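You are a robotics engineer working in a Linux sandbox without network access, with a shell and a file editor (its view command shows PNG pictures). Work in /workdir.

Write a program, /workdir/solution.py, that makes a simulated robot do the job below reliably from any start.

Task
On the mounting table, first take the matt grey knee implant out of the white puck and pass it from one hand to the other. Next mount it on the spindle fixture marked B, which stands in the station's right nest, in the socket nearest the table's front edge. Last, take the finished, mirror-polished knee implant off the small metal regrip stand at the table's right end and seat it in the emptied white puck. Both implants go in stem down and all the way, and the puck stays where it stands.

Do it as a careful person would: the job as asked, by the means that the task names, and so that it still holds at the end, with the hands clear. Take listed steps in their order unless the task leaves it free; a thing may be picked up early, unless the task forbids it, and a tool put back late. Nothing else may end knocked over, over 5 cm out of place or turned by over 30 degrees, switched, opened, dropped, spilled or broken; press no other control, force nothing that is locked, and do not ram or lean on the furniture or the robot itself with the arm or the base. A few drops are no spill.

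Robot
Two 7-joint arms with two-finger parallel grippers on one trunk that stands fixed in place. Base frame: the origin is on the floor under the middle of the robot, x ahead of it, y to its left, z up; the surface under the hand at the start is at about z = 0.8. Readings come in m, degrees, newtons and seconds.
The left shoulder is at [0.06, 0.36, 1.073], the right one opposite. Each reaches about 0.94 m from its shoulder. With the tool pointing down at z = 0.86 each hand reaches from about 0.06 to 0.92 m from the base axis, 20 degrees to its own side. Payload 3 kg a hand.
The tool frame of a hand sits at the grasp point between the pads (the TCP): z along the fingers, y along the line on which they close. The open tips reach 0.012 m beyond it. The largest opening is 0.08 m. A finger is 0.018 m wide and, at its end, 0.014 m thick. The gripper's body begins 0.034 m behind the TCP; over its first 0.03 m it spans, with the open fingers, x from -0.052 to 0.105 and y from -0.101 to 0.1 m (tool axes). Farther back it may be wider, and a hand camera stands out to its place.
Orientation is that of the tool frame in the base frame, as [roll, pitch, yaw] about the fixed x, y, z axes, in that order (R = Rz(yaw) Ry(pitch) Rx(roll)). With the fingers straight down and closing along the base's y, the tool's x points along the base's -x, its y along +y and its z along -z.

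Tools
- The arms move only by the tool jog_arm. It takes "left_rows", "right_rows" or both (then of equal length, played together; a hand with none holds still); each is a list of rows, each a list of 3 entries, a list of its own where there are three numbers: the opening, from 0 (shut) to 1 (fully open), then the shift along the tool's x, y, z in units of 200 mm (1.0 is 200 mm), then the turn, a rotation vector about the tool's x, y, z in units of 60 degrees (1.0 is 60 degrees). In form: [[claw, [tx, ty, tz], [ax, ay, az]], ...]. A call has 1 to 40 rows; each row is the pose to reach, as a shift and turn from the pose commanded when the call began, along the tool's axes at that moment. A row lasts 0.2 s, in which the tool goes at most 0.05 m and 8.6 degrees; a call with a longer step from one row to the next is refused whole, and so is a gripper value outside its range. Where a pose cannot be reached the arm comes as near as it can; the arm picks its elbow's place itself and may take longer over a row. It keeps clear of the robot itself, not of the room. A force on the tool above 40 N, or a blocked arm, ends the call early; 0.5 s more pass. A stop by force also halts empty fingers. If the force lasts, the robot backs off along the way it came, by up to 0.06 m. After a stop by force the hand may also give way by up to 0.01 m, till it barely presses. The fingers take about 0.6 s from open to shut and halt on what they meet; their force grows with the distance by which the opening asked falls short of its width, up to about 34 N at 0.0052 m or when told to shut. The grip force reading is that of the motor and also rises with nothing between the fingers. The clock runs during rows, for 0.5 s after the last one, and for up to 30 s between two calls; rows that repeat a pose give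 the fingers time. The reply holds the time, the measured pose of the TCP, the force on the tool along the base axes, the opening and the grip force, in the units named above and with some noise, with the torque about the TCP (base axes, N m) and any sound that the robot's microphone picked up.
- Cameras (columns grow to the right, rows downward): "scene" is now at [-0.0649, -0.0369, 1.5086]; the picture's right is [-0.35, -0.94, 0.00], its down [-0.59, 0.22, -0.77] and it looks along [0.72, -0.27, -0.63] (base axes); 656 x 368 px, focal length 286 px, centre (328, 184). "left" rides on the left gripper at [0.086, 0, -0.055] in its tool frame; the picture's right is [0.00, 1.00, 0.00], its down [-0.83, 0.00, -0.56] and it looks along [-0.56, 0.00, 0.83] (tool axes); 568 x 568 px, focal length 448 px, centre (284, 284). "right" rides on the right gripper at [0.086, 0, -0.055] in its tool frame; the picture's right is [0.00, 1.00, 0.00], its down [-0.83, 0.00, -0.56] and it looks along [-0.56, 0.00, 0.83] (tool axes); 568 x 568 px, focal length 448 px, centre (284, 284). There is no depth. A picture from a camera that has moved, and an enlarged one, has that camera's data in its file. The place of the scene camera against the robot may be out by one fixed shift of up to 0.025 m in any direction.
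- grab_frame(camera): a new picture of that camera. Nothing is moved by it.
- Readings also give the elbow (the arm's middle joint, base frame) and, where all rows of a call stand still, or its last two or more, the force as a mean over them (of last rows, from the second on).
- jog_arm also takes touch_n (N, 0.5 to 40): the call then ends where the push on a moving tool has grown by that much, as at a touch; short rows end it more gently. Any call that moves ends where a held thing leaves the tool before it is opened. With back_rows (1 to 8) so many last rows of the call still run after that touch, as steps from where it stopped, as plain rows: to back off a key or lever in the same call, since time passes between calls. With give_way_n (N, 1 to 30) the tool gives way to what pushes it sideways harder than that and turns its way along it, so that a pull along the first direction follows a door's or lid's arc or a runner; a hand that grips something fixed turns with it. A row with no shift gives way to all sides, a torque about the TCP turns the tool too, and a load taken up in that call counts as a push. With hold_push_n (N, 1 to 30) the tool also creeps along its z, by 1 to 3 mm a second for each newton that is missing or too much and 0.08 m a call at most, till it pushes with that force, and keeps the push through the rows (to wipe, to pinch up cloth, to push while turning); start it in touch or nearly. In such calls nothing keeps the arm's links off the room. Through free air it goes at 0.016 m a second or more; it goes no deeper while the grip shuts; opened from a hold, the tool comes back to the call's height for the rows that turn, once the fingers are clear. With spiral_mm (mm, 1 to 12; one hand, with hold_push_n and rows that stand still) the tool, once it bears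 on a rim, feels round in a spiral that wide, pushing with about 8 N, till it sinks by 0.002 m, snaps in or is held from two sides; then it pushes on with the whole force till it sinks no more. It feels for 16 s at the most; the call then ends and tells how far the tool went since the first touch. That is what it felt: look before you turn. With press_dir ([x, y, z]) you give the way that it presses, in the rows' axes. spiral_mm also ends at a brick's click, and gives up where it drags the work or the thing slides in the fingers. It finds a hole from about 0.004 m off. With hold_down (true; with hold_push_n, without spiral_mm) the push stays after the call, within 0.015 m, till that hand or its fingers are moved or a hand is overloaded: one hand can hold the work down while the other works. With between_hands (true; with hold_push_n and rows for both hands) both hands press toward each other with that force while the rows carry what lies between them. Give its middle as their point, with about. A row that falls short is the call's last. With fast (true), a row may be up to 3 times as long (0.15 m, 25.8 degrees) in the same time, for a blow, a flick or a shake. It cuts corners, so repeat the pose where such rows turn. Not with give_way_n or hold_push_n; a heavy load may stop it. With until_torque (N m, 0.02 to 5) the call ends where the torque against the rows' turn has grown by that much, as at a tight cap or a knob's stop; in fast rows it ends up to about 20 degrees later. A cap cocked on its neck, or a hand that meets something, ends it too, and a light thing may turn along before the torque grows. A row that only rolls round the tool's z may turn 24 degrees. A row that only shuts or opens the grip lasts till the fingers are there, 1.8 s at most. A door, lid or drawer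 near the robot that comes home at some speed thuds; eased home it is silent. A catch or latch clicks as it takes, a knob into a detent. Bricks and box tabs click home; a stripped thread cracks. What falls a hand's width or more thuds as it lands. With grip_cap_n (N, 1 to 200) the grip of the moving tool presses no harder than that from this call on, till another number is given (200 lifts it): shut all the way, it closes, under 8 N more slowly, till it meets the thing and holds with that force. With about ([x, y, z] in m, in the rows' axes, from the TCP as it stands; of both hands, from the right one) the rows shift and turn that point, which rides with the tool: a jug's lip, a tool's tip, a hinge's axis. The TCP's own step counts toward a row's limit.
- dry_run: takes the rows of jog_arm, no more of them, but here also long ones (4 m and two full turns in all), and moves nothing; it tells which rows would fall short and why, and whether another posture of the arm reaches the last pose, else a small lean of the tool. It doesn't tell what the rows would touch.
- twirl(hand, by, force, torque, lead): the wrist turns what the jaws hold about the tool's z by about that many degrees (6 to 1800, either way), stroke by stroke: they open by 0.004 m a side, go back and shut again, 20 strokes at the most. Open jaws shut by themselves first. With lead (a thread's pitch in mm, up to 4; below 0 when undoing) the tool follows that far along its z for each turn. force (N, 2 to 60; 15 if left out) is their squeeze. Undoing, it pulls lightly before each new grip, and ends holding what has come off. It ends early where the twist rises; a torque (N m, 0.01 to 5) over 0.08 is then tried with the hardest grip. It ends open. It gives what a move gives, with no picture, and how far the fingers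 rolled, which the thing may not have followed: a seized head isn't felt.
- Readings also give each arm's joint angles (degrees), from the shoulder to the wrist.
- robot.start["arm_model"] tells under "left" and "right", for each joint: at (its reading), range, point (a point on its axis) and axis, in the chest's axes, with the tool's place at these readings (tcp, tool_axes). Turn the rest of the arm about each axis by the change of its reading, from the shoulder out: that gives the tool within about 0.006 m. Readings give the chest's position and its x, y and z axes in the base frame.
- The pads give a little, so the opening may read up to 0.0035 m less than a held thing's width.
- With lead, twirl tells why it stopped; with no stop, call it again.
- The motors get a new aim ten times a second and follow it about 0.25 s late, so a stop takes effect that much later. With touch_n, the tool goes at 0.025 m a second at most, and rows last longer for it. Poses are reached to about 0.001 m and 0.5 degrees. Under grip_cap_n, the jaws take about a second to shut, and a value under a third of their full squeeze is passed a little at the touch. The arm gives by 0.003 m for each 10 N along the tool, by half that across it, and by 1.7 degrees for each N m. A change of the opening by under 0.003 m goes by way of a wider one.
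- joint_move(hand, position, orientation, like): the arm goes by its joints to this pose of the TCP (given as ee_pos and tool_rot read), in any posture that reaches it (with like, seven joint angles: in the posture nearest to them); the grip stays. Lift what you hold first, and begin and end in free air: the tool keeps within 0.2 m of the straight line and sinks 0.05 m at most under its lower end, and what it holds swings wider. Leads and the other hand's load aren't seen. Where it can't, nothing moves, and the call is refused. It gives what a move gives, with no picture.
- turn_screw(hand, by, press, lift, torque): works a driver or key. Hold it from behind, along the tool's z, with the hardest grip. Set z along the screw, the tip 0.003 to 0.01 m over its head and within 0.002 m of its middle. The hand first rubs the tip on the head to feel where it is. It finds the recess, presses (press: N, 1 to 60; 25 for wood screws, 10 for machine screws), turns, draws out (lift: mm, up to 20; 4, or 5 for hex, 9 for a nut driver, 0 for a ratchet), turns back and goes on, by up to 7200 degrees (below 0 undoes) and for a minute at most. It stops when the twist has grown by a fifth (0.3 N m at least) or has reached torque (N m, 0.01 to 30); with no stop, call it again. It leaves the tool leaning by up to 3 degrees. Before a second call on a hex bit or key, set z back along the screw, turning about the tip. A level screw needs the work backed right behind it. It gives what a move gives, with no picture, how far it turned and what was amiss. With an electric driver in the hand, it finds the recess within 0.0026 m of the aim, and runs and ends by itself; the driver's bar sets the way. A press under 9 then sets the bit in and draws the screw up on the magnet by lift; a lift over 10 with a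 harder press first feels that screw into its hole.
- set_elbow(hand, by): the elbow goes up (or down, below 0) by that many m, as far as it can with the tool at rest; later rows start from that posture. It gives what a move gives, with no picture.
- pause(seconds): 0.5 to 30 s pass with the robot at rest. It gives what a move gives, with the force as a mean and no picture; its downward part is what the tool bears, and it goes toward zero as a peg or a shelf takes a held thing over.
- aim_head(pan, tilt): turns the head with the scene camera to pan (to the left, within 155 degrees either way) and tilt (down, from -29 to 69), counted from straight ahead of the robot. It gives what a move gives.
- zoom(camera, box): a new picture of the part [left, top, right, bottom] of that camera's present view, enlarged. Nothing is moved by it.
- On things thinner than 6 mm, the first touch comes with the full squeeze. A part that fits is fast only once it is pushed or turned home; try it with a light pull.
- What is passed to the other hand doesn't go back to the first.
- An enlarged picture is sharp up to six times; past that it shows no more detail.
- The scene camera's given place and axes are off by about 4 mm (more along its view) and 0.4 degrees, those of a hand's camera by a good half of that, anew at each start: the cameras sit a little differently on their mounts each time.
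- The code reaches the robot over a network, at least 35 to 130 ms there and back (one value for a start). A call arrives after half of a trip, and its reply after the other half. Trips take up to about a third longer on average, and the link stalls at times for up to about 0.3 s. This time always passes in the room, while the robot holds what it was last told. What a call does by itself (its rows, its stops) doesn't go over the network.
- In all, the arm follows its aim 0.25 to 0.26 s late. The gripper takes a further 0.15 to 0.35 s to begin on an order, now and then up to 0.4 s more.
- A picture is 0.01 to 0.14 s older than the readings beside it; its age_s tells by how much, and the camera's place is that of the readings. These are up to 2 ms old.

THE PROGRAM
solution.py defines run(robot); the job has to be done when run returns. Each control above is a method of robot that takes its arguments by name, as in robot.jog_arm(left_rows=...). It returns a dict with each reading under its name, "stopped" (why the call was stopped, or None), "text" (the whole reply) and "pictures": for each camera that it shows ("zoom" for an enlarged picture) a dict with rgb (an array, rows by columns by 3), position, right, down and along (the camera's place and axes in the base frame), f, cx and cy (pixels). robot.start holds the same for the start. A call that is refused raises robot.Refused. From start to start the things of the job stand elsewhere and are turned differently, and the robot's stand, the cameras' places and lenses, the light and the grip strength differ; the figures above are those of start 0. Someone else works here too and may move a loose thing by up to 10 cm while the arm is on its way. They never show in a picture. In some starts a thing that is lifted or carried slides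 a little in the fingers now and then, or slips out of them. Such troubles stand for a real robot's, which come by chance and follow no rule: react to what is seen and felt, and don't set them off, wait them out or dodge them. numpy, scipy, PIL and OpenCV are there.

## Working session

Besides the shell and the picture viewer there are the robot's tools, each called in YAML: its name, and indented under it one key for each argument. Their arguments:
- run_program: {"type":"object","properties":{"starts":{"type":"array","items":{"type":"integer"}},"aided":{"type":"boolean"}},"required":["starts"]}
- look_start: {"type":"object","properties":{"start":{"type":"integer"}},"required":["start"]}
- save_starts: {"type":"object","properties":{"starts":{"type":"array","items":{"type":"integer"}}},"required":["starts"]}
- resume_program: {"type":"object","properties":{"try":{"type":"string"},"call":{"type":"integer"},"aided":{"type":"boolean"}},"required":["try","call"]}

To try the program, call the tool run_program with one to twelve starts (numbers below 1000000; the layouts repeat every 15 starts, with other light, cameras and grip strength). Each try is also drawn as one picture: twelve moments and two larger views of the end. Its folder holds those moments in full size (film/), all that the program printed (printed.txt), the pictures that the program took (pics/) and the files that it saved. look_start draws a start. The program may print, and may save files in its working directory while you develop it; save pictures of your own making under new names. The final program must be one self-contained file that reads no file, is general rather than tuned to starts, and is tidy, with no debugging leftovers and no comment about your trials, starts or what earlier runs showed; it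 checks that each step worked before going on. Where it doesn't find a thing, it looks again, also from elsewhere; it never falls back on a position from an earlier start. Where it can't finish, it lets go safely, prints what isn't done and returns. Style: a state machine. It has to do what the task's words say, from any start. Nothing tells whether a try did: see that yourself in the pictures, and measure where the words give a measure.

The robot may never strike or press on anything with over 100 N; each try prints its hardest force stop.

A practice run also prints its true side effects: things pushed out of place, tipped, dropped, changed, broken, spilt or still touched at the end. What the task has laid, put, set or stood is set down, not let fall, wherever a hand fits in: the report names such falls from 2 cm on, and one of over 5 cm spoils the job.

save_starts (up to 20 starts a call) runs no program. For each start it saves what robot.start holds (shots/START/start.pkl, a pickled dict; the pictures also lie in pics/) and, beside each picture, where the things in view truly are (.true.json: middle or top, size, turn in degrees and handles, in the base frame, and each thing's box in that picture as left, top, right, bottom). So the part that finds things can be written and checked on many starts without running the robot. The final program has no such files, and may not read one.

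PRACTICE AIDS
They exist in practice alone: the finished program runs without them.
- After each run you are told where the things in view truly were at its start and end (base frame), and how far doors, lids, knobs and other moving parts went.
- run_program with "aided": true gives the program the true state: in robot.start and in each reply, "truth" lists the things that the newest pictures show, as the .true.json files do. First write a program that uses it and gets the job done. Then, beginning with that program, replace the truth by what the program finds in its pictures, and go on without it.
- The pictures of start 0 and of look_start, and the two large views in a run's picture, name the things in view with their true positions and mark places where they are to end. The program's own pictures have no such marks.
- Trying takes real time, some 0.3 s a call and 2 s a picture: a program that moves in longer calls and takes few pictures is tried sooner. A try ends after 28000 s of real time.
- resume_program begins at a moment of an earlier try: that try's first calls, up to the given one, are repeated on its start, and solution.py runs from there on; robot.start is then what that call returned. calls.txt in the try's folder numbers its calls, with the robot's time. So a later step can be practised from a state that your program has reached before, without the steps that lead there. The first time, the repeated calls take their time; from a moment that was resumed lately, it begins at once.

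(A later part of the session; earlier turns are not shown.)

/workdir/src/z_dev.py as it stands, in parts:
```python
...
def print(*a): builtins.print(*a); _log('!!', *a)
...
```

run_program:
  starts: [2012,2013,2014,31337,48211,77777,123456,250019,404040,565658,789013,999998]
  aided: false

```text
start 2012: the program ran to its end; ended at 126 s after 63 calls; force stops 0; side effects: none; picture: runs/040_start2012/film.png
truly, at the start (base frame, m): matt knee implant middle [0.578, -0.3, 0.859], turned -90.0 degrees; fixture B socket 1 top [0.795, -0.01, 1.03], turned -110.0 degrees; polished knee implant middle [0.645, -0.65, 1.029], turned -30.0 degrees; white puck socket top [0.578, -0.3, 0.82], turned -90.0 degrees
truly, at the end (base frame, m): matt knee implant middle [0.599, -0.151, 0.834], turned -99.0 degrees; fixture B socket 1 top [0.795, -0.01, 1.03], turned -110.0 degrees; polished knee implant middle [0.645, -0.65, 1.029], turned -30.0 degrees; white puck socket top [0.578, -0.3, 0.82], turned -90.0 degrees; right turning nest middle [0.85, -0.01, 0.959], turned to -0.0 degrees (shut 0.0, open 360.0); catch tray middle [0.743, -0.02, 0.807], turned -90.0 degrees; spindle fixture middle [0.85, -0.01, 1.19], turned -90.0 degrees; catch tray middle [0.743, 0.3, 0.807], turned -90.0 degrees; left turning nest middle [0.85, 0.31, 0.959], turned to 0.0 degrees (shut 0.0, open 360.0); spindle fixture middle [0.85, 0.31, 1.19], turned -90.0 degrees; middle table drawer middle [0.57, 0.257, 0.665], slid to 0.0 (shut 0.0, open 0.38)
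truly, parts that move: right turning nest turns from 0 (shut) to 360 (open) degrees: -0 at the start, -0 to -0 on the way, -0 at the end; left turning nest turns from 0 (shut) to 360 (open) degrees: 0 at the start, 0 to 0 on the way, 0 at the end; middle table drawer slides from 0 (shut) to 380 (open) mm: 0 at the start, 0 to 0 on the way, 0 at the end; right table drawer slides from 0 (shut) to 380 (open) mm: 0 at the start, 0 to 0 on the way, 0 at the end; air pressure knob turns from 0 (shut) to 1080 (open) degrees: 1080 at the start, 1080 to 1080 on the way, 1080 at the end; air shut-off valve turns from 0 (shut) to 90 (open) degrees: 90 at the start, 90 to 90 on the way, 90 at the end
bring_matt: the matt implant is not seen where it was expected
bring_matt: the matt implant is not seen where it was expected
bring_matt: the matt implant is not seen where it was expected
bring_matt: the matt implant is not seen where it was expected
Not done: mounting the matt implant on fixture B; seating the polished implant in the puck

start 2013: the program ran to its end; ended at 254 s after 116 calls; force stops 0; side effects: none; picture: runs/040_start2013/film.png
truly, at the start (base frame, m): matt knee implant middle [0.447, -0.3, 0.859], turned -90.0 degrees; fixture B socket 1 top [0.795, -0.01, 1.03], turned -110.0 degrees; polished knee implant middle [0.645, -0.65, 1.029], turned -30.0 degrees; white puck socket top [0.447, -0.3, 0.82], turned -90.0 degrees; spindle fixture middle [0.85, -0.01, 1.19], turned -90.0 degrees
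truly, at the end (base frame, m): matt knee implant middle [0.796, -0.01, 1.069], turned -100.0 degrees; fixture B socket 1 top [0.795, -0.01, 1.03], turned -110.0 degrees; polished knee implant middle [0.447, -0.3, 0.859], turned 30.0 degrees; white puck socket top [0.447, -0.3, 0.82], turned -90.0 degrees; catch tray middle [0.612, -0.02, 0.807], turned -90.0 degrees; right turning nest middle [0.85, -0.01, 0.959], turned to 0.0 degrees (shut 0.0, open 360.0); spindle fixture middle [0.85, -0.01, 1.19], turned -90.0 degrees; left turning nest middle [0.85, 0.31, 0.959], turned to 0.0 degrees (shut 0.0, open 360.0); spindle fixture middle [0.85, 0.31, 1.19], turned -90.0 degrees; middle table drawer middle [0.57, 0.257, 0.665], slid to 0.0 (shut 0.0, open 0.38)
truly, parts that move: right turning nest turns from 0 (shut) to 360 (open) degrees: -0 at the start, -0 to -0 on the way, 0 at the end; left turning nest turns from 0 (shut) to 360 (open) degrees: 0 at the start, 0 to 0 on the way, 0 at the end; middle table drawer slides from 0 (shut) to 380 (open) mm: 0 at the start, 0 to 0 on the way, 0 at the end; right table drawer slides from 0 (shut) to 380 (open) mm: 0 at the start, 0 to 0 on the way, 0 at the end
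The job is done.

start 2014: the program ran to its end; ended at 244 s after 111 calls; force stops 0; side effects: none; picture: runs/040_start2014/film.png
truly, at the start (base frame, m): matt knee implant middle [0.452, -0.3, 0.859], turned -90.0 degrees; fixture B socket 1 top [0.795, -0.01, 1.03], turned -110.0 degrees; polished knee implant middle [0.645, -0.65, 1.029], turned -30.0 degrees; white puck socket top [0.452, -0.3, 0.82], turned -90.0 degrees
truly, at the end (base frame, m): matt knee implant middle [0.796, -0.01, 1.069], turned -99.0 degrees; fixture B socket 1 top [0.795, -0.01, 1.03], turned -110.0 degrees; polished knee implant middle [0.453, -0.3, 0.859], turned 30.0 degrees; white puck socket top [0.452, -0.3, 0.82], turned -90.0 degrees; catch tray middle [0.617, -0.02, 0.807], turned -90.0 degrees; right turning nest middle [0.85, -0.01, 0.959], turned to 0.0 degrees (shut 0.0, open 360.0); spindle fixture middle [0.85, -0.01, 1.19], turned -90.0 degrees; left turning nest middle [0.85, 0.31, 0.959], turned to 0.0 degrees (shut 0.0, open 360.0); spindle fixture middle [0.85, 0.31, 1.19], turned -90.0 degrees; middle table drawer middle [0.57, 0.257, 0.665], slid to 0.0 (shut 0.0, open 0.38)
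truly, parts that move: right turning nest turns from 0 (shut) to 360 (open) degrees: -0 at the start, -0 to -0 on the way, 0 at the end; left turning nest turns from 0 (shut) to 360 (open) degrees: 0 at the start, 0 to 0 on the way, 0 at the end; middle table drawer slides from 0 (shut) to 380 (open) mm: 0 at the start, 0 to 0 on the way, 0 at the end; right table drawer slides from 0 (shut) to 380 (open) mm: 0 at the start, 0 to 0 on the way, 0 at the end
The job is done.

start 31337: the program ran to its end; ended at 226 s after 105 calls; force stops 0; side effects: none; picture: runs/040_start31337/film.png
truly, at the start (base frame, m): matt knee implant middle [0.578, -0.3, 0.859], turned -90.0 degrees; fixture B socket 1 top [0.795, -0.01, 1.03], turned -110.0 degrees; polished knee implant middle [0.645, -0.65, 1.029], turned -30.0 degrees; white puck socket top [0.578, -0.3, 0.82], turned -90.0 degrees
truly, at the end (base frame, m): matt knee implant middle [0.796, -0.01, 1.069], turned -100.0 degrees; fixture B socket 1 top [0.795, -0.01, 1.03], turned -110.0 degrees; polished knee implant middle [0.578, -0.3, 0.859], turned 30.0 degrees; white puck socket top [0.578, -0.3, 0.82], turned -90.0 degrees; right turning nest middle [0.85, -0.01, 0.959], turned to 0.0 degrees (shut 0.0, open 360.0); catch tray middle [0.743, -0.02, 0.807], turned -90.0 degrees; spindle fixture middle [0.85, -0.01, 1.19], turned -90.0 degrees; catch tray middle [0.743, 0.3, 0.807], turned -90.0 degrees; left turning nest middle [0.85, 0.31, 0.959], turned to 0.0 degrees (shut 0.0, open 360.0); spindle fixture middle [0.85, 0.31, 1.19], turned -90.0 degrees; middle table drawer middle [0.57, 0.257, 0.665], slid to 0.0 (shut 0.0, open 0.38)
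truly, parts that move: right turning nest turns from 0 (shut) to 360 (open) degrees: -0 at the start, -0 to -0 on the way, 0 at the end; left turning nest turns from 0 (shut) to 360 (open) degrees: 0 at the start, 0 to 0 on the way, 0 at the end; middle table drawer slides from 0 (shut) to 380 (open) mm: 0 at the start, 0 to 0 on the way, 0 at the end; right table drawer slides from 0 (shut) to 380 (open) mm: 0 at the start, 0 to 0 on the way, 0 at the end
The job is done.

start 48211: the program ran to its end; ended at 245 s after 108 calls; force stops 0; side effects: none; picture: runs/040_start48211/film.png
truly, at the start (base frame, m): matt knee implant middle [0.465, -0.3, 0.859], turned -90.0 degrees; fixture B socket 1 top [0.795, -0.01, 1.03], turned -110.0 degrees; polished knee implant middle [0.645, -0.65, 1.029], turned -30.0 degrees; white puck socket top [0.465, -0.3, 0.82], turned -90.0 degrees
truly, at the end (base frame, m): matt knee implant middle [0.796, -0.01, 1.069], turned -100.0 degrees; fixture B socket 1 top [0.795, -0.01, 1.03], turned -110.0 degrees; polished knee implant middle [0.466, -0.302, 0.859], turned 30.0 degrees; white puck socket top [0.465, -0.3, 0.82], turned -90.0 degrees; catch tray middle [0.63, -0.02, 0.807], turned -90.0 degrees; right turning nest middle [0.85, -0.01, 0.959], turned to 0.0 degrees (shut 0.0, open 360.0); spindle fixture middle [0.85, -0.01, 1.19], turned -90.0 degrees; left turning nest middle [0.85, 0.31, 0.959], turned to 0.0 degrees (shut 0.0, open 360.0); spindle fixture middle [0.85, 0.31, 1.19], turned -90.0 degrees; middle table drawer middle [0.57, 0.257, 0.665], slid to 0.0 (shut 0.0, open 0.38)
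truly, parts that move: right turning nest turns from 0 (shut) to 360 (open) degrees: -0 at the start, -0 to -0 on the way, 0 at the end; left turning nest turns from 0 (shut) to 360 (open) degrees: 0 at the start, 0 to 0 on the way, 0 at the end; middle table drawer slides from 0 (shut) to 380 (open) mm: 0 at the start, 0 to 0 on the way, 0 at the end; right table drawer slides from 0 (shut) to 380 (open) mm: 0 at the start, 0 to 0 on the way, 0 at the end
The job is done.

start 77777: the program ran to its end; ended at 249 s after 112 calls; force stops 0; side effects: none; picture: runs/040_start77777/film.png
truly, at the start (base frame, m): matt knee implant middle [0.578, -0.3, 0.859], turned -90.0 degrees; fixture B socket 1 top [0.795, -0.01, 1.03], turned -110.0 degrees; polished knee implant middle [0.645, -0.65, 1.029], turned -30.0 degrees; white puck socket top [0.578, -0.3, 0.82], turned -90.0 degrees; spindle fixture middle [0.85, -0.01, 1.19], turned -90.0 degrees
truly, at the end (base frame, m): matt knee implant middle [0.796, -0.01, 1.069], turned -98.0 degrees; fixture B socket 1 top [0.795, -0.01, 1.03], turned -110.0 degrees; polished knee implant middle [0.58, -0.3, 0.859], turned 30.0 degrees; white puck socket top [0.579, -0.3, 0.82], turned -90.0 degrees; right turning nest middle [0.85, -0.01, 0.959], turned to 0.0 degrees (shut 0.0, open 360.0); catch tray middle [0.743, -0.02, 0.807], turned -90.0 degrees; spindle fixture middle [0.85, -0.01, 1.19], turned -90.0 degrees; catch tray middle [0.743, 0.3, 0.807], turned -90.0 degrees; left turning nest middle [0.85, 0.31, 0.959], turned to 0.0 degrees (shut 0.0, open 360.0); spindle fixture middle [0.85, 0.31, 1.19], turned -90.0 degrees; middle table drawer middle [0.57, 0.257, 0.665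], slid to 0.0 (shut 0.0, open 0.38)
truly, parts that move: right turning nest turns from 0 (shut) to 360 (open) degrees: -0 at the start, -0 to -0 on the way, 0 at the end; left turning nest turns from 0 (shut) to 360 (open) degrees: 0 at the start, 0 to 0 on the way, 0 at the end; middle table drawer slides from 0 (shut) to 380 (open) mm: 0 at the start, 0 to 0 on the way, 0 at the end; right table drawer slides from 0 (shut) to 380 (open) mm: 0 at the start, 0 to 0 on the way, 0 at the end
The job is done.

start 123456: the program ran to its end; ended at 124 s after 63 calls; force stops 0; side effects: none; picture: runs/040_start123456/film.png
truly, at the start (base frame, m): matt knee implant middle [0.552, -0.25, 0.859], turned -90.0 degrees; fixture B socket 1 top [0.745, 0.04, 1.03], turned -110.0 degrees; polished knee implant middle [0.595, -0.6, 1.029], turned -30.0 degrees; white puck socket top [0.552, -0.25, 0.82], turned -90.0 degrees
truly, at the end (base frame, m): matt knee implant middle [0.527, -0.134, 0.838], turned -123.0 degrees; fixture B socket 1 top [0.745, 0.04, 1.03], turned -110.0 degrees; polished knee implant middle [0.595, -0.6, 1.029], turned -30.0 degrees; white puck socket top [0.552, -0.25, 0.82], turned -90.0 degrees; right turning nest middle [0.8, 0.04, 0.959], turned to -0.0 degrees (shut 0.0, open 360.0); catch tray middle [0.717, 0.03, 0.807], turned -90.0 degrees; spindle fixture middle [0.8, 0.04, 1.19], turned -90.0 degrees; left turning nest middle [0.8, 0.36, 0.959], turned to 0.0 degrees (shut 0.0, open 360.0); catch tray middle [0.717, 0.35, 0.807], turned -90.0 degrees; spindle fixture middle [0.8, 0.36, 1.19], turned -90.0 degrees; middle table drawer middle [0.52, 0.307, 0.665], slid to 0.0 (shut 0.0, open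 0.38); carrier puck middle [0.552, -0.25, 0.823], turned -90.0 degrees
truly, parts that move: right turning nest turns from 0 (shut) to 360 (open) degrees: -0 at the start, -0 to -0 on the way, -0 at the end; left turning nest turns from 0 (shut) to 360 (open) degrees: 0 at the start, 0 to 0 on the way, 0 at the end; middle table drawer slides from 0 (shut) to 380 (open) mm: 0 at the start, 0 to 0 on the way, 0 at the end; right table drawer slides from 0 (shut) to 380 (open) mm: 0 at the start, 0 to 0 on the way, 0 at the end; air pressure knob turns from 0 (shut) to 1080 (open) degrees: 1080 at the start, 1080 to 1080 on the way, 1080 at the end; air shut-off valve turns from 0 (shut) to 90 (open) degrees: 90 at the start, 90 to 90 on the way, 90 at the end
bring_matt: the matt implant is not seen where it was expected
bring_matt: the matt implant is not seen where it was expected
bring_matt: the matt implant is not seen where it was expected
bring_matt: the matt implant is not seen where it was expected
Not done: mounting the matt implant on fixture B; seating the polished implant in the puck

start 250019: the program ran to its end; ended at 222 s after 102 calls; force stops 0; side effects: none; picture: runs/040_start250019/film.png
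truly, at the start (base frame, m): matt knee implant middle [0.454, -0.3, 0.859], turned -90.0 degrees; fixture B socket 1 top [0.745, -0.01, 1.03], turned -110.0 degrees; polished knee implant middle [0.595, -0.65, 1.029], turned -30.0 degrees; white puck socket top [0.454, -0.3, 0.82], turned -90.0 degrees
truly, at the end (base frame, m): matt knee implant middle [0.746, -0.01, 1.069], turned -99.0 degrees; fixture B socket 1 top [0.745, -0.01, 1.03], turned -110.0 degrees; polished knee implant middle [0.455, -0.302, 0.859], turned 30.0 degrees; white puck socket top [0.454, -0.3, 0.82], turned -90.0 degrees; catch tray middle [0.619, -0.02, 0.807], turned -90.0 degrees; right turning nest middle [0.8, -0.01, 0.959], turned to 0.0 degrees (shut 0.0, open 360.0); catch tray middle [0.619, 0.3, 0.807], turned -90.0 degrees; spindle fixture middle [0.8, -0.01, 1.19], turned -90.0 degrees; left turning nest middle [0.8, 0.31, 0.959], turned to 0.0 degrees (shut 0.0, open 360.0); spindle fixture middle [0.8, 0.31, 1.19], turned -90.0 degrees; middle table drawer middle [0.52, 0.257, 0.665], slid to 0.0 (shut 0.0, open 0.38)
truly, parts that move: right turning nest turns from 0 (shut) to 360 (open) degrees: -0 at the start, -0 to -0 on the way, 0 at the end; left turning nest turns from 0 (shut) to 360 (open) degrees: 0 at the start, 0 to 0 on the way, 0 at the end; middle table drawer slides from 0 (shut) to 380 (open) mm: 0 at the start, 0 to 0 on the way, 0 at the end; right table drawer slides from 0 (shut) to 380 (open) mm: 0 at the start, 0 to 0 on the way, 0 at the end
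The job is done.

start 404040: the program ran to its end; ended at 263 s after 119 calls; force stops 0; side effects: none; picture: runs/040_start404040/film.png
truly, at the start (base frame, m): matt knee implant middle [0.53, -0.3, 0.859], turned -90.0 degrees; fixture B socket 1 top [0.845, -0.01, 1.03], turned -110.0 degrees; polished knee implant middle [0.695, -0.65, 1.029], turned -30.0 degrees; white puck socket top [0.53, -0.3, 0.82], turned -90.0 degrees
truly, at the end (base frame, m): matt knee implant middle [0.846, -0.01, 1.069], turned -97.0 degrees; fixture B socket 1 top [0.845, -0.01, 1.03], turned -110.0 degrees; polished knee implant middle [0.53, -0.3, 0.859], turned 30.0 degrees; white puck socket top [0.53, -0.301, 0.82], turned -90.0 degrees; catch tray middle [0.695, -0.02, 0.807], turned -90.0 degrees; right turning nest middle [0.9, -0.01, 0.959], turned to 0.0 degrees (shut 0.0, open 360.0); spindle fixture middle [0.9, -0.01, 1.19], turned -90.0 degrees; left turning nest middle [0.9, 0.31, 0.959], turned to 0.0 degrees (shut 0.0, open 360.0); spindle fixture middle [0.9, 0.31, 1.19], turned -90.0 degrees; middle table drawer middle [0.62, 0.257, 0.665], slid to 0.0 (shut 0.0, open 0.38)
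truly, parts that move: right turning nest turns from 0 (shut) to 360 (open) degrees: -0 at the start, -0 to -0 on the way, 0 at the end; left turning nest turns from 0 (shut) to 360 (open) degrees: 0 at the start, 0 to 0 on the way, 0 at the end; middle table drawer slides from 0 (shut) to 380 (open) mm: 0 at the start, 0 to 0 on the way, 0 at the end; right table drawer slides from 0 (shut) to 380 (open) mm: 0 at the start, 0 to 0 on the way, 0 at the end
The job is done.

start 565658: the program ran to its end; ended at 220 s after 101 calls; force stops 0; side effects: none; picture: runs/040_start565658/film.png
truly, at the start (base frame, m): matt knee implant middle [0.428, -0.35, 0.859], turned -90.0 degrees; fixture B socket 1 top [0.745, -0.06, 1.03], turned -110.0 degrees; polished knee implant middle [0.595, -0.7, 1.029], turned -30.0 degrees; white puck socket top [0.428, -0.35, 0.82], turned -90.0 degrees; spindle fixture middle [0.8, -0.06, 1.19], turned -90.0 degrees
truly, at the end (base frame, m): matt knee implant middle [0.746, -0.06, 1.069], turned -105.0 degrees; fixture B socket 1 top [0.745, -0.06, 1.03], turned -110.0 degrees; polished knee implant middle [0.429, -0.35, 0.859], turned 30.0 degrees; white puck socket top [0.428, -0.35, 0.82], turned -90.0 degrees; catch tray middle [0.593, -0.07, 0.807], turned -90.0 degrees; right turning nest middle [0.8, -0.06, 0.959], turned to 0.0 degrees (shut 0.0, open 360.0); spindle fixture middle [0.8, -0.06, 1.19], turned -90.0 degrees; left turning nest middle [0.8, 0.26, 0.959], turned to 0.0 degrees (shut 0.0, open 360.0); spindle fixture middle [0.8, 0.26, 1.19], turned -90.0 degrees; middle table drawer middle [0.52, 0.207, 0.665], slid to 0.0 (shut 0.0, open 0.38)
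truly, parts that move: right turning nest turns from 0 (shut) to 360 (open) degrees: -0 at the start, -0 to -0 on the way, 0 at the end; left turning nest turns from 0 (shut) to 360 (open) degrees: 0 at the start, 0 to 0 on the way, 0 at the end; middle table drawer slides from 0 (shut) to 380 (open) mm: 0 at the start, 0 to 0 on the way, 0 at the end; right table drawer slides from 0 (shut) to 380 (open) mm: 0 at the start, 0 to 0 on the way, 0 at the end
The job is done.

start 789013: the program ran to its end; ended at 285 s after 129 calls; force stops 0; side effects: none; picture: runs/040_start789013/film.png
truly, at the start (base frame, m): matt knee implant middle [0.56, -0.3, 0.859], turned -90.0 degrees; fixture B socket 1 top [0.845, -0.01, 1.03], turned -110.0 degrees; polished knee implant middle [0.695, -0.65, 1.029], turned -30.0 degrees; white puck socket top [0.56, -0.3, 0.82], turned -90.0 degrees; spindle fixture middle [0.9, -0.01, 1.19], turned -90.0 degrees
truly, at the end (base frame, m): matt knee implant middle [0.846, -0.01, 1.069], turned -99.0 degrees; fixture B socket 1 top [0.845, -0.01, 1.03], turned -110.0 degrees; polished knee implant middle [0.559, -0.3, 0.859], turned 30.0 degrees; white puck socket top [0.56, -0.3, 0.82], turned -90.0 degrees; catch tray middle [0.725, -0.02, 0.807], turned -90.0 degrees; right turning nest middle [0.9, -0.01, 0.959], turned to -0.0 degrees (shut 0.0, open 360.0); spindle fixture middle [0.9, -0.01, 1.19], turned -90.0 degrees; catch tray middle [0.725, 0.3, 0.807], turned -90.0 degrees; left turning nest middle [0.9, 0.31, 0.959], turned to 0.0 degrees (shut 0.0, open 360.0); spindle fixture middle [0.9, 0.31, 1.19], turned -90.0 degrees; middle table drawer middle [0.62, 0.257, 0.665], slid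 to 0.0 (shut 0.0, open 0.38)
truly, parts that move: right turning nest turns from 0 (shut) to 360 (open) degrees: -0 at the start, -0 to -0 on the way, -0 at the end; left turning nest turns from 0 (shut) to 360 (open) degrees: 0 at the start, 0 to 0 on the way, 0 at the end; middle table drawer slides from 0 (shut) to 380 (open) mm: 0 at the start, 0 to 0 on the way, 0 at the end; right table drawer slides from 0 (shut) to 380 (open) mm: 0 at the start, 0 to 0 on the way, 0 at the end
The job is done.

start 999998: the program ran to its end; ended at 234 s after 108 calls; force stops 0; side effects: none; picture: runs/040_start999998/film.png
truly, at the start (base frame, m): matt knee implant middle [0.428, -0.35, 0.859], turned -90.0 degrees; fixture B socket 1 top [0.745, -0.06, 1.03], turned -110.0 degrees; polished knee implant middle [0.595, -0.7, 1.029], turned -30.0 degrees; white puck socket top [0.428, -0.35, 0.82], turned -90.0 degrees; spindle fixture middle [0.8, -0.06, 1.19], turned -90.0 degrees
truly, at the end (base frame, m): matt knee implant middle [0.746, -0.06, 1.069], turned -105.0 degrees; fixture B socket 1 top [0.745, -0.06, 1.03], turned -110.0 degrees; polished knee implant middle [0.427, -0.35, 0.859], turned 30.0 degrees; white puck socket top [0.428, -0.349, 0.82], turned -90.0 degrees; catch tray middle [0.593, -0.07, 0.807], turned -90.0 degrees; right turning nest middle [0.8, -0.06, 0.959], turned to 0.0 degrees (shut 0.0, open 360.0); spindle fixture middle [0.8, -0.06, 1.19], turned -90.0 degrees; left turning nest middle [0.8, 0.26, 0.959], turned to 0.0 degrees (shut 0.0, open 360.0); spindle fixture middle [0.8, 0.26, 1.19], turned -90.0 degrees; middle table drawer middle [0.52, 0.207, 0.665], slid to 0.0 (shut 0.0, open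 0.38)
truly, parts that move: right turning nest turns from 0 (shut) to 360 (open) degrees: -0 at the start, -0 to -0 on the way, 0 at the end; left turning nest turns from 0 (shut) to 360 (open) degrees: 0 at the start, 0 to 0 on the way, 0 at the end; middle table drawer slides from 0 (shut) to 380 (open) mm: 0 at the start, 0 to 0 on the way, 0 at the end; right table drawer slides from 0 (shut) to 380 (open) mm: 0 at the start, 0 to 0 on the way, 0 at the end
The job is done.
```

```bash
cd /workdir && ls runs/040_start2012/pics runs/040_start123456/pics | tr '\n' ' '; echo; sed -n 28,70p runs/040_start2012/calls.txt | tr '\n' ';'; echo; cat src/z_dev.py; cat resume.py; cat show.py
```

```text
runs/040_start123456/pics: 000_left.json 000_left.png 000_right.json 000_right.png 000_scene.json 000_scene.png 002_left.json 002_left.png 005_right.json 005_right.png 008_scene.json 008_scene.png 010_zoom.json 010_zoom.png 013_zoom.json 013_zoom.png 021_scene.json 021_scene.png 024_right.json 024_right.png 026_right.json 026_right.png 029_right.json 029_right.png 032_right.json 032_right.png 039_right.json 039_right.png 043_right.json 043_right.png 057_left.json 057_left.png 058_zoom.json 058_zoom.png 061_left.json 061_left.png 062_zoom.json 062_zoom.png 064_left.json 064_left.png 065_zoom.json 065_zoom.png 068_left.json 068_left.png 069_zoom.json 069_zoom.png  runs/040_start2012/pics: 000_left.json 000_left.png 000_right.json 000_right.png 000_scene.json 000_scene.png 002_left.json 002_left.png 005_right.json 005_right.png 008_scene.json 008_scene.png 010_zoom.json 010_zoom.png 013_zoom.json 013_zoom.png 021_scene.json 021_scene.png 024_right.json 024_right.png 026_right.json 026_right.png 029_right.json 029_right.png 032_right.json 032_right.png 040_right.json 040_right.png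 044_right.json 044_right.png 057_left.json 057_left.png 058_zoom.json 058_zoom.png 061_left.json 061_left.png 062_zoom.json 062_zoom.png 064_left.json 064_left.png 065_zoom.json 065_zoom.png 068_left.json 068_left.png 069_zoom.json 069_zoom.png 
28 56.1 s jog_arm;29 57.9 s jog_arm;30 59.4 s jog_arm;31 61.6 s jog_arm;32 61.9 s grab_frame;33 66.5 s jog_arm;34 68.5 s jog_arm;35 68.6 s grab_frame;36 71.3 s jog_arm;37 74.1 s jog_arm;38 75.3 s jog_arm;39 77.3 s jog_arm;40 78.9 s jog_arm;41 81.1 s jog_arm;42 85.3 s jog_arm;43 87.5 s jog_arm;44 90.1 s jog_arm;45 90.2 s grab_frame;46 90.3 s zoom;47 94.5 s jog_arm;48 94.7 s grab_frame;49 94.8 s zoom;50 99.0 s jog_arm;51 99.1 s grab_frame;52 99.3 s zoom;53 103.4 s jog_arm;54 103.5 s grab_frame;55 103.7 s zoom;56 107.5 s jog_arm;57 111.3 s jog_arm;58 112.7 s jog_arm;59 115.1 s jog_arm;60 117.7 s jog_arm;61 121.6 s jog_arm;62 123.0 s jog_arm;63 125.8 s jog_arm;


# ---- development instrumentation
import builtins, pickle, sys, time
_LOG = open('log.txt', 'w'); _REC = []; _S = {'n': 0, 'truth': {}, 'job': None}
np.set_printoptions(precision=1, suppress=True, linewidth=200)
def _log(*a): builtins.print(*a, file=_LOG, flush=True)
def print(*a): builtins.print(*a); _log('!!', *a)
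_NAMES = {id(v): k for k, v in globals().items() if isinstance(v, Model)}
def _true(name):
    t = _S['truth'].get(name)
    if t is None: return None
    if 'centre' in t and 'implant' in name: return np.array(t['centre']) - [0, 0, .039], t['yaw'], t['tilt']
    if name == 'spindle fixture': return np.array(t['centre']) - [0, 0, .16], t['yaw'] + 90, 0
    return np.array(t['top']), 0, 0
_call = Rig.call
def call(self, control, **k):
    _S['n'] += 1
    r = _call(self, control, **k)
    for t in r.get('truth', []): _S['truth'][t['name']] = t
    for c, p in r.get('pictures', {}).items(): p['id'] = '%03d_%s' % (_S['n'], c)
    if control in ('jog_arm', 'joint_move'):
        h = k.get('hand') or ('left' if 'left_rows' in k else 'right')
        _log('   %d t%.0f %s %s' % (_S['n'], r['clock'], control[:3], h), len(k.get(h + '_rows', [])), r[h + '_ee_pos'], 'g%.1f' % (r[h + '_finger_gap'] * 1000), 'F', r[h + '_wrist_force'],
             'q', np.round(r[h + '_joint angles']).astype(int).tolist(), (r['stopped'] or '')[:90], r.get('heard', ''))
    if control == 'pause': _log('   %d pause' % _S['n'], r['left_mean force'], r['right_mean force'])
    return r
Rig.call = call
_vinit = View.__init__
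def vinit(self, picture, offset=(0, 0, 0)):
    _vinit(self, picture, offset); self.id = picture.get('id'); self.offset = np.array(offset)
View.__init__ = vinit
def _note(kind, model, views, prior, fit, screens, extra, args):
    name = _NAMES.get(id(model), 'pads'); err = ''
    keys = {'IMPLANT': ['matt knee implant', 'polished knee implant'], 'FULL_PUCK': ['matt knee implant'], 'PUCK': ['white puck socket'],
            'FIXTURE': ['spindle fixture'], 'STATION': ['spindle fixture'], 'SOCKET': ['fixture B socket 1']}.get(name, [])
    ts = [t for t in map(_true, keys) if t is not None]; t = None
    if ts and fit:
        t = min(ts, key=lambda t: np.linalg.norm(t[0] - fit.pose.p))
        mine = fit.pose.place([0, 0, .039]) - [0, 0, .039]
        err = 'ERR %s yaw %.1f tilt %.1f/%s' % ((mine - t[0]) * 1000, wrap(fit.pose.yaw - t[1]), fit.pose.lean, t[2])
    _log(kind, name, [v.id for v in views], 'none' if not fit else 'score %.2f p %s yaw %.1f lean %.1f' % (fit.score, fit.pose.p * 1000, fit.pose.yaw, fit.pose.lean), err, extra)
    _REC.append(dict(kind=kind, model=name, views=[(v.id, v.offset) for v in views], prior=tuple(prior), pose=fit and tuple(fit.pose), score=fit and fit.score, args=args,
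                     screens=[(_NAMES[id(m)], tuple(p)) for m, p in screens], true=t, state=_S.get('state')))
    pickle.dump(_REC, open('fits.pkl', 'wb'))
_refine, _search = refine, search
_last = []
def refine(model, views, pose, shift, spin, screens=(), *a, **k):
    fit = _refine(model, views, pose, shift, spin, screens, *a, **k); _last.append(fit)
    if sys._getframe(1).f_code.co_name == 'calibrate': _note('fit', model, views, pose, fit, screens, 'moved %s' % (pose.local(fit.pose.p) * 1000), (shift, spin))
    return fit
_confirm = confirm
def confirm(model, views, guesses, shift, spin, what, screens=(), *a, **k):
    got = None; pose = guesses[0]; _last.clear()
    try:
        got = _confirm(model, views, guesses, shift, spin, what, screens, *a, **k); return got
    finally:
        fit = next((f for f in _last if f.pose is got), max(_last, key=lambda f: f.score))
        _note('fit', model, views, pose, fit, screens, 'moved %s n/f %s' % (pose.local(fit.pose.p) * 1000, ' '.join('%.2f' % f.score for f in _last)), (np.array(shift) * MM, spin))
def search(model, views, middle, *a, **k):
    t = time.process_time(); fits = _search(model, views, middle, *a, **k)
    riv = [f.score for f in fits[1:] if gap_between(f.pose, fits[0].pose)[0] > .03 or gap_between(f.pose, fits[0].pose)[1] > 30]
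    _note('search', model, views, upright(middle), fits[0] if fits else None, k.get('screens', ()), 'rival %.2f %.1fs' % (max(riv, default=0), time.process_time() - t), (a, {x: y for x, y in k.items() if x != 'screens'}))
    return fits
def _wrap(name):
    f = getattr(Job, name)
    def g(self):
        _log('==', name); _S['state'] = name
        return f(self)
    g.__name__ = name; setattr(Job, name, g)
for _n in [n for n, f in vars(Job).items() if callable(f) and f.__code__.co_argcount == 1 and n not in ('run', 'overview', 'see_held_matt', 'see_held_polished', 'see_mounted_matt')]: _wrap(_n)
# resume.py try state 'python statements' -> tmp/extra.py: goes on from a recorded try with what it had measured
import sys,pickle,numpy as np
run,call,body=sys.argv[1],int(sys.argv[2]),open(sys.argv[3]).read()
R=[r for r in pickle.load(open('runs/%s/fits.pkl'%run,'rb')) if int(r['views'][0][0][:3])<=call and r['pose']]
off={}
for r in R:
    for i,o in r['views']:
        if r['model']!='pads' and i[4:] in('left','right'): off[i[4:]]=list(map(float,o))
last={r['model']:tuple(np.array(x).tolist() for x in r['pose']) for r in R}
open('tmp/extra.py','w').write('''
def run(robot):
    robot.start['pictures']={c:robot.grab_frame(camera=c)['pictures'][c] for c in ('left','right')}
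    job=Job(robot);left,right=job.left,job.right
    P={k:Pose(np.array(p),np.array(R)) for k,(p,R) in %r.items()}
    for k,o in %r.items(): getattr(job,k).offset=np.array(o)
    job.puck=P.get('PUCK');job.fixture=P.get('FIXTURE');job.stand=P.get('STAND');job.implant=P.get('IMPLANT')
    job.socket=P.get('SOCKET') or (job.fixture and upright(min(job.fixture.place(SOCKETS), key=lambda p: p[0])))
'''%(last,off)+''.join('    '+l+'\n' for l in body.split('\n')))
# show.py run cols size id[:span]...   overlays of the recorded fits that used these pictures
exec(open('fitlib.py').read())
run=glob.glob('runs/%s'%sys.argv[1])[0];cols=int(sys.argv[2]);size=int(sys.argv[3]);R=pickle.load(open(run+'/fits.pkl','rb'));ims=[]
files=sorted(glob.glob(run+'/pics/*.png'))[3:];calls=[int(l.split()[0]) for l in open(run+'/calls.txt') if l.split()[-1] in('grab_frame','zoom')];FILE=dict(zip(calls,files))
for a in sys.argv[4:]:
    n,*span=a.split(':');f=FILE[int(n)];id_='%03d_'%int(n)+f.split('_')[-1][:-4];items=[];off=(0,0,0);c=None
    for r in R:
        for i,o in r['views']:
            if i==id_ and r['pose'] and r['model']!='pads':
                off=o;items.append((globals()[r['model']],Pose(*r['pose']),[(globals()[m],Pose(*p)) for m,p in r['screens']]));c=Pose(*r['pose']).place(items[-1][0].middle) if c is None else c
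    v=V(f,off);ims.append(draw(v,items,size,(c,float(span[0]))) if span else draw(v,items,size/v.size.max()))
sheet(ims,cols)
```

View /workdir/runs/040_start2012/film.png

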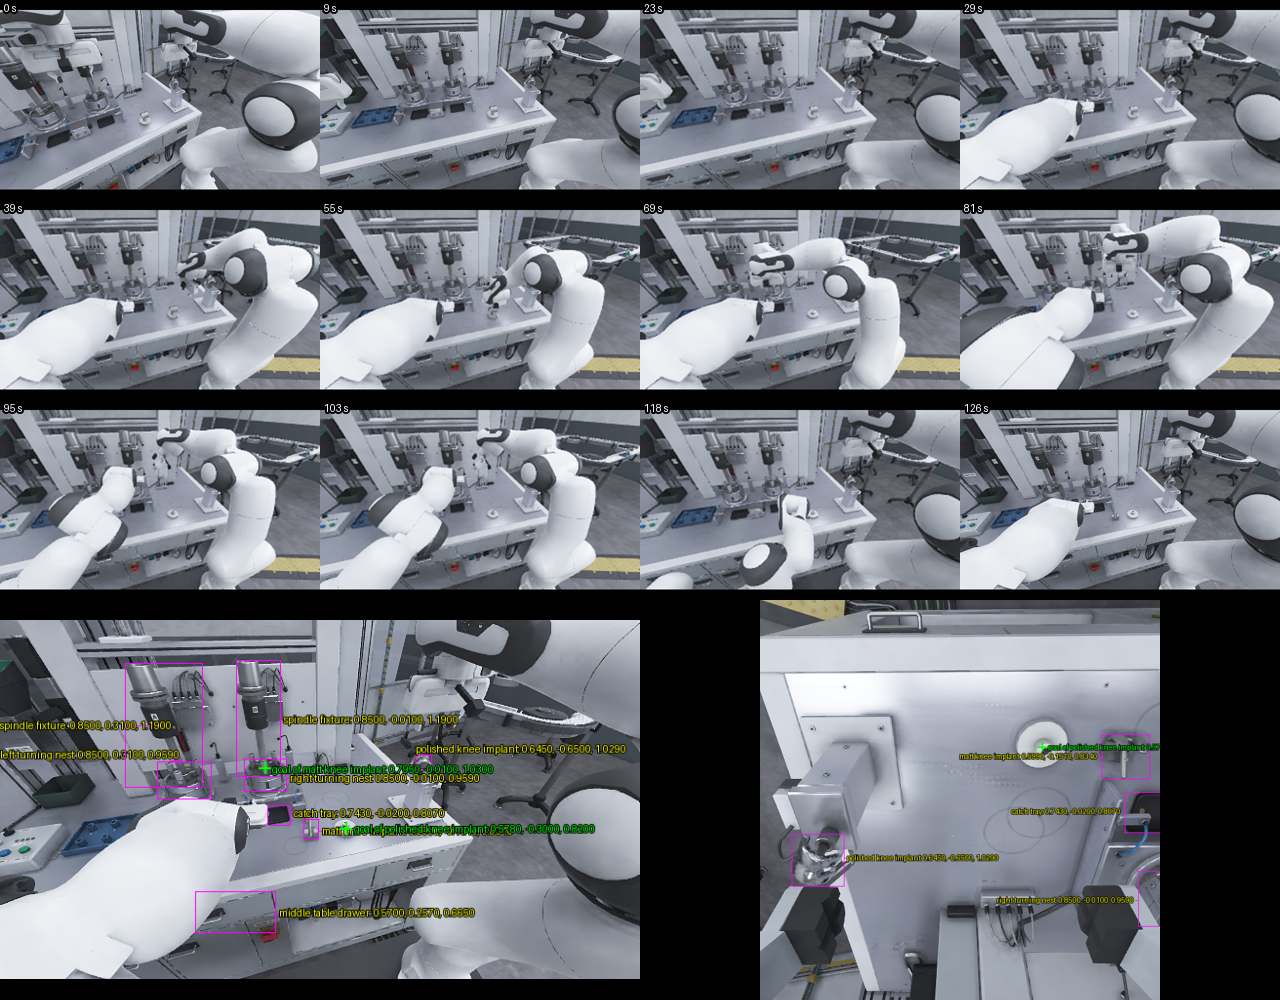

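```bash
cd /workdir && cat fitlib.py && python3 -c "
import cv2,numpy as np
rows=[]
for r,ids in (('040_start2012',['044_right','057_left','058_zoom','068_left']),('040_start123456',['043_right','057_left','058_zoom','068_left'])):
    rows.append(np.hstack([cv2.resize(cv2.imread('runs/%s/pics/%s.png'%(r,i)),(480,480)) for i in ids]))
import glob
f=sorted(glob.glob('runs/040_start31337/pics/*_left.png'));print(f)
n=int(f[2].split('/')[-1][:3])
g=sorted(glob.glob('runs/040_start31337/pics/*.png'));k=g.index(f[2])
rows.append(np.hstack([cv2.resize(cv2.imread(i),(480,480)) for i in (g[k-1],g[k],g[k+1],g[k+2])]))
cv2.imwrite('tmp/o.png',np.vstack(rows))"
```

```text
exec(open('/workdir/vt.py').read())
def cma(f,x0,sig,iters=40,n=None,seed=0,verbose=False):
    """maximise f"""
    x0=np.array(x0,float);sig=np.array(sig,float);N=len(x0);rng=np.random.default_rng(seed)
    lam=n or 4+int(3*np.log(N))*2;mu=lam//2;w=np.log(mu+.5)-np.log(np.arange(1,mu+1));w/=w.sum();me=1/np.sum(w**2)
    cc=(4+me/N)/(N+4+2*me/N);cs=(me+2)/(N+me+5);c1=2/((N+1.3)**2+me);cm=min(1-c1,2*(me-2+1/me)/((N+2)**2+me));ds=1+2*max(0,np.sqrt((me-1)/(N+1))-1)+cs
    pc=np.zeros(N);ps=np.zeros(N);C=np.eye(N);m=np.zeros(N);s=1.0;chi=np.sqrt(N)*(1-1/(4*N))
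    for it in range(iters):
        D,B=np.linalg.eigh(C);D=np.sqrt(np.maximum(D,1e-12));z=rng.normal(size=(lam,N));y=(z*D)@B.T
        v=np.array([f(x0+sig*(m+s*yy)) for yy in y]);o=np.argsort(-v)[:mu];yw=w@y[o];m=m+s*yw
        ps=(1-cs)*ps+np.sqrt(cs*(2-cs)*me)*(B@(w@z[o]));pc=(1-cc)*pc+np.sqrt(cc*(2-cc)*me)*yw
        C=(1-c1-cm)*C+c1*np.outer(pc,pc)+cm*(y[o].T*w)@y[o];s*=np.exp(cs/ds*(np.linalg.norm(ps)/chi-1))
        if verbose and it%verbose==0: print(it,round(v.max(),4),round(s,3),flush=True)
    x=x0+sig*m
    return x,f(x)
def setcam(v,x):
    if not hasattr(v,'cam0'): v.cam0=v.camera
    v.camera=v.cam0@Pose(np.array(x[:3])*MM,turn(np.array(x[3:6],float)))
def score(v,model,pose,blur,screens=(),total=False):
    P,T=model.edges(pose,v.camera.p,screens);P=pose.place(P);s=v.shows(P,3)
    if not s.any(): return 0
    return float(v.agreement(P[s][None],T[s]@pose.R.T,blur)[0])/(1 if total else max(30,s.sum()))
MOUNT=Pose(np.array([85.64,0,-54.63])*MM,np.array([[0,-0.8272,-0.5619],[1,0,0],[0,-0.5619,0.8272]]))
def calib(pic,gap=0.08):
    v=View(pic);tool=v.camera@MOUNT.inverse()
    fit=refine(pads(gap),[v],tool,[0.004]*3,[0,0,0],rounds=16)
    return v.camera.R.T@(tool.p-fit.pose.p),fit.score
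['runs/040_start31337/pics/000_left.png', 'runs/040_start31337/pics/002_left.png', 'runs/040_start31337/pics/058_left.png', 'runs/040_start31337/pics/062_left.png', 'runs/040_start31337/pics/067_left.png', 'runs/040_start31337/pics/072_left.png', 'runs/040_start31337/pics/077_left.png', 'runs/040_start31337/pics/087_left.png']
```

View /workdir/tmp/o.png

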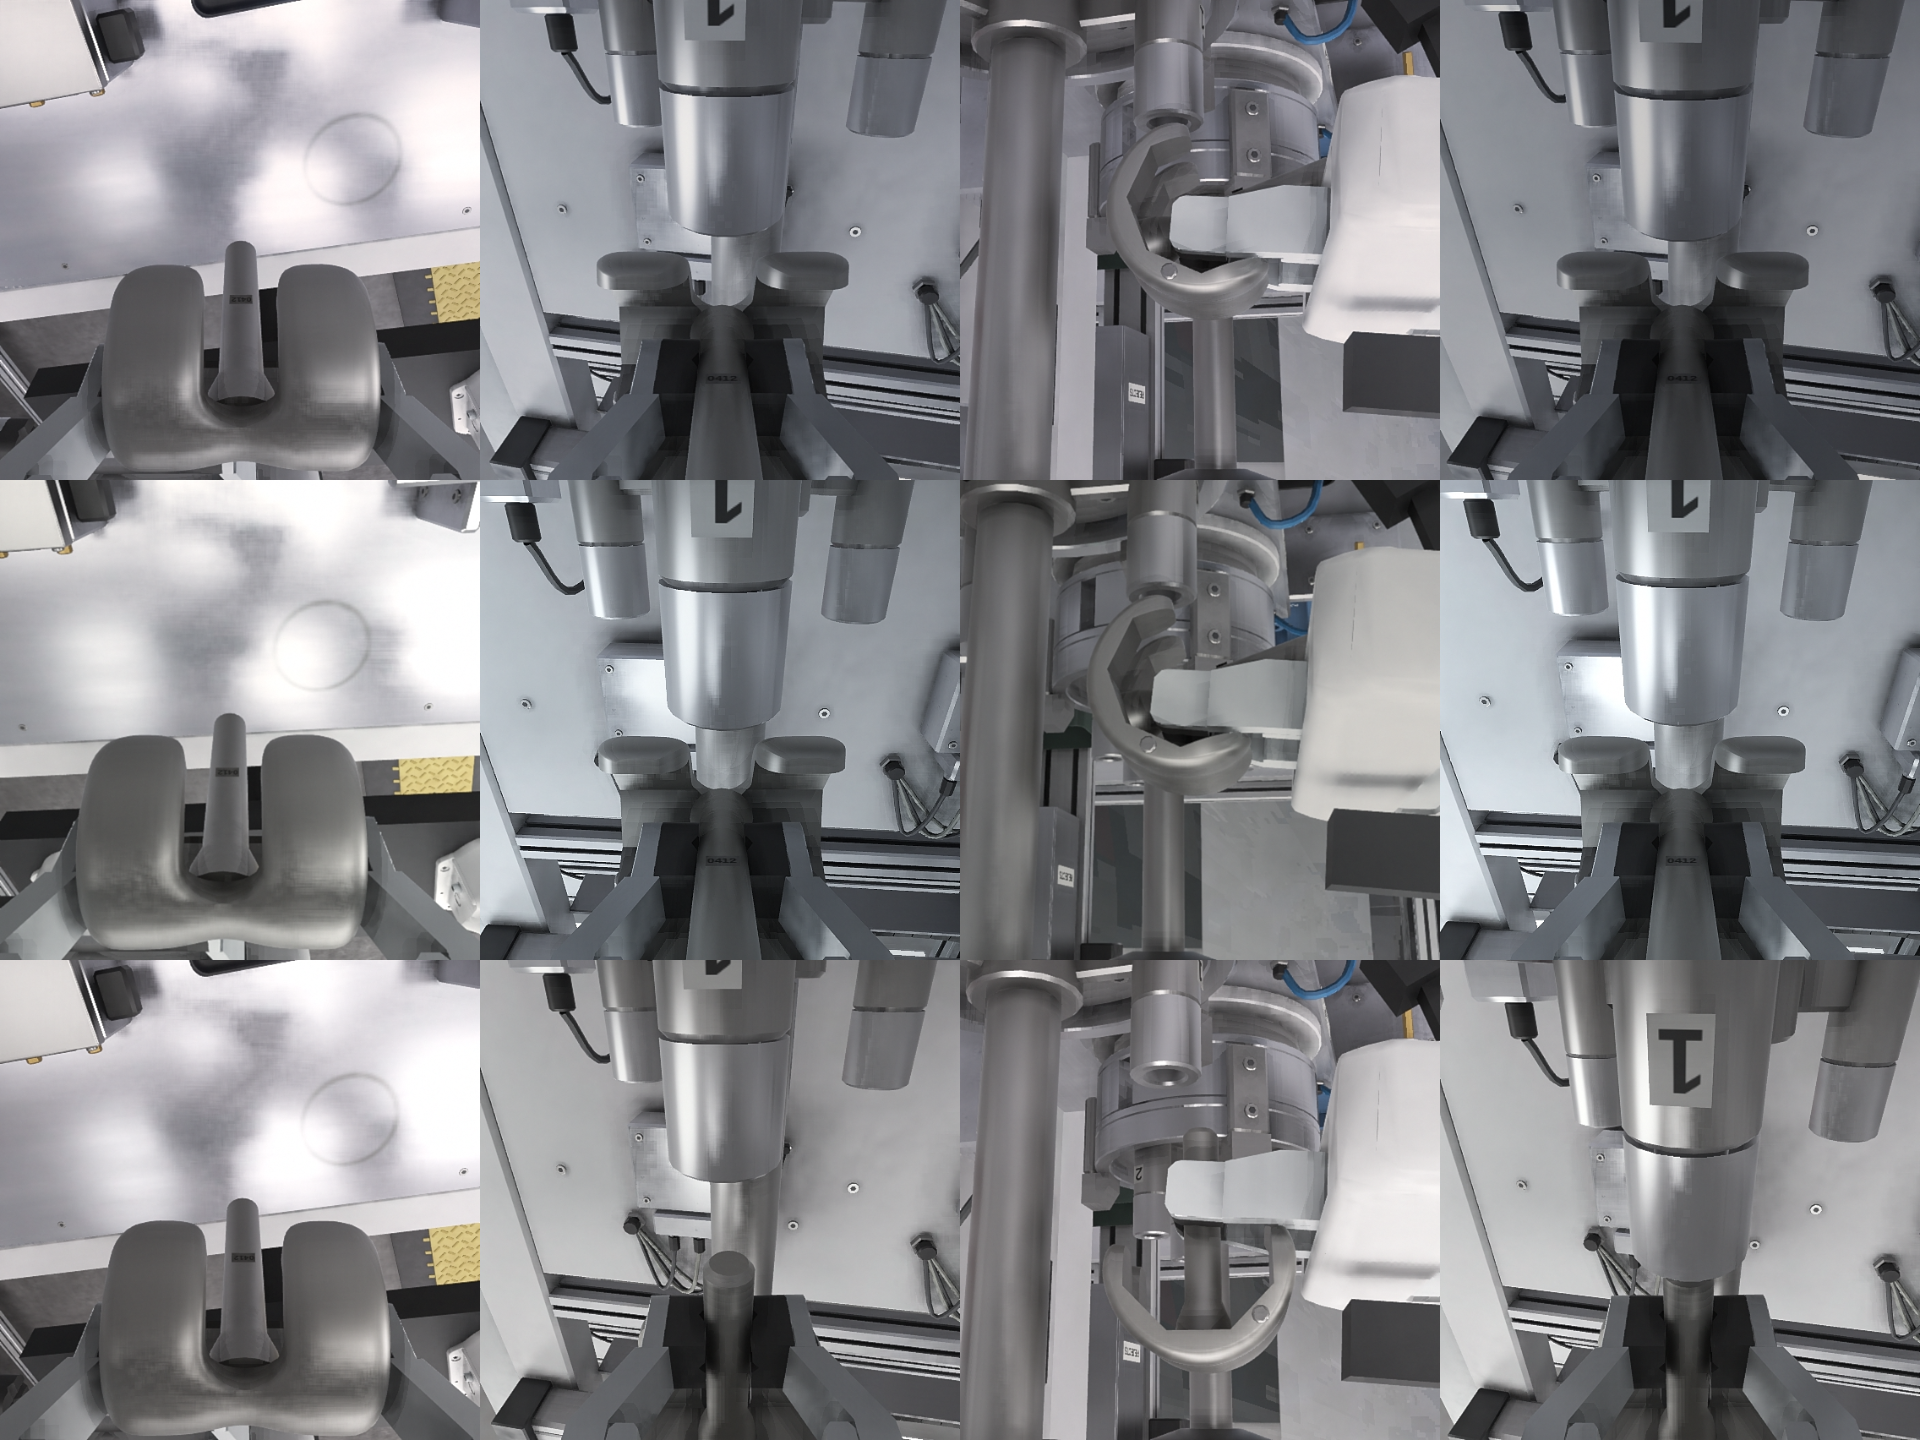

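```bash
cd /workdir && cp solution.py final_v1.py && cat > tmp/peek.py <<'E'
def run(robot):
    print({k:v for k,v in robot.start.items() if k in('clock','left_ee_pos','left_tool_rot','left_finger_gap','left_finger_force','left_wrist_force','left_moment','right_finger_gap','stopped')}); print(robot.start.get('text','')[-300:])
    for i in range(2):
        r=robot.grab_frame(camera='left')
        print(r['clock'],[t for t in r.get('truth',[]) if 'matt' in t['name']])
        robot.pause(seconds=3)
E
cp tmp/peek.py solution.py; sed -n 30,46p runs/040_start123456/calls.txt | tr '\n' ';'
```

```text
30 62.0 s jog_arm;31 62.1 s grab_frame;32 66.1 s jog_arm;33 68.0 s jog_arm;34 68.1 s grab_frame;35 70.8 s jog_arm;36 73.8 s jog_arm;37 74.9 s jog_arm;38 76.1 s jog_arm;39 77.4 s jog_arm;40 79.0 s jog_arm;41 81.2 s jog_arm;42 85.3 s jog_arm;43 87.5 s jog_arm;44 90.0 s jog_arm;45 90.1 s grab_frame;46 90.2 s zoom;
```

resume_program:
  try: "040_start2012"
  call: 39
  aided: true

```text
start 2012: the program crashed; ended at 77 s after 1 calls; force stops 0; side effects: casting is still touched; picture: runs/041_start2012/film.png
truly, at the start (base frame, m): matt knee implant middle [0.578, -0.3, 0.859], turned -90.0 degrees; fixture B socket 1 top [0.795, -0.01, 1.03], turned -110.0 degrees; polished knee implant middle [0.645, -0.65, 1.029], turned -30.0 degrees; white puck socket top [0.578, -0.3, 0.82], turned -90.0 degrees
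truly, at the end (base frame, m): matt knee implant middle [0.626, 0.019, 1.069], turned -100.0 degrees; fixture B socket 1 top [0.795, -0.01, 1.03], turned -110.0 degrees; white puck socket top [0.578, -0.3, 0.82], turned -90.0 degrees; right turning nest middle [0.85, -0.01, 0.959], turned to -0.0 degrees (shut 0.0, open 360.0); spindle fixture middle [0.85, -0.01, 1.19], turned -90.0 degrees; catch tray middle [0.743, -0.02, 0.807], turned -90.0 degrees; left turning nest middle [0.85, 0.31, 0.959], turned to 0.0 degrees (shut 0.0, open 360.0); spindle fixture middle [0.85, 0.31, 1.19], turned -90.0 degrees; carrier puck middle [0.578, -0.3, 0.823], turned -90.0 degrees
truly, parts that move: right turning nest turns from 0 (shut) to 360 (open) degrees: -0 at the start, -0 to -0 on the way, -0 at the end; left turning nest turns from 0 (shut) to 360 (open) degrees: 0 at the start, 0 to 0 on the way, 0 at the end; middle table drawer slides from 0 (shut) to 380 (open) mm: 0 at the start, 0 to 0 on the way, 0 at the end; right table drawer slides from 0 (shut) to 380 (open) mm: 0 at the start, 0 to 0 on the way, 0 at the end
{'stopped': None, 'clock': 77.0, 'left_ee_pos': [0.6233, 0.0191, 1.0541], 'left_tool_rot': [-179.7, 85.1, 171.3], 'left_wrist_force': [0.2, 0.8, 0.3], 'left_moment': [-0.01, 0.0, 0.01], 'left_finger_gap': 0.0112, 'left_finger_force': 43.7, 'right_finger_gap': 0.08}
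nt angles: [21.9, 24.0, 14.9, 83.2, -6.3, 73.7, -133.1]
right_elbow: [0.2372, -0.2663, 1.3277]
right joints allow a turn about the tool's z of: [260.0, -80.0]
chest position: [-0.0002, 0.0002, 1.073]
chest axes: [[1.0, 0.0, -0.0001], [0.0, 1.0, 0.0], [0.0001, 0.0, 1.0]]
head pan, tilt: [-14.9, 38.0]
Traceback (most recent call last):
  File "solution.py", line 5, in run
    print(r['clock'],[t for t in r.get('truth',[]) if 'matt' in t['name']])
          ~^^^^^^^^^
KeyError: 'clock'
```

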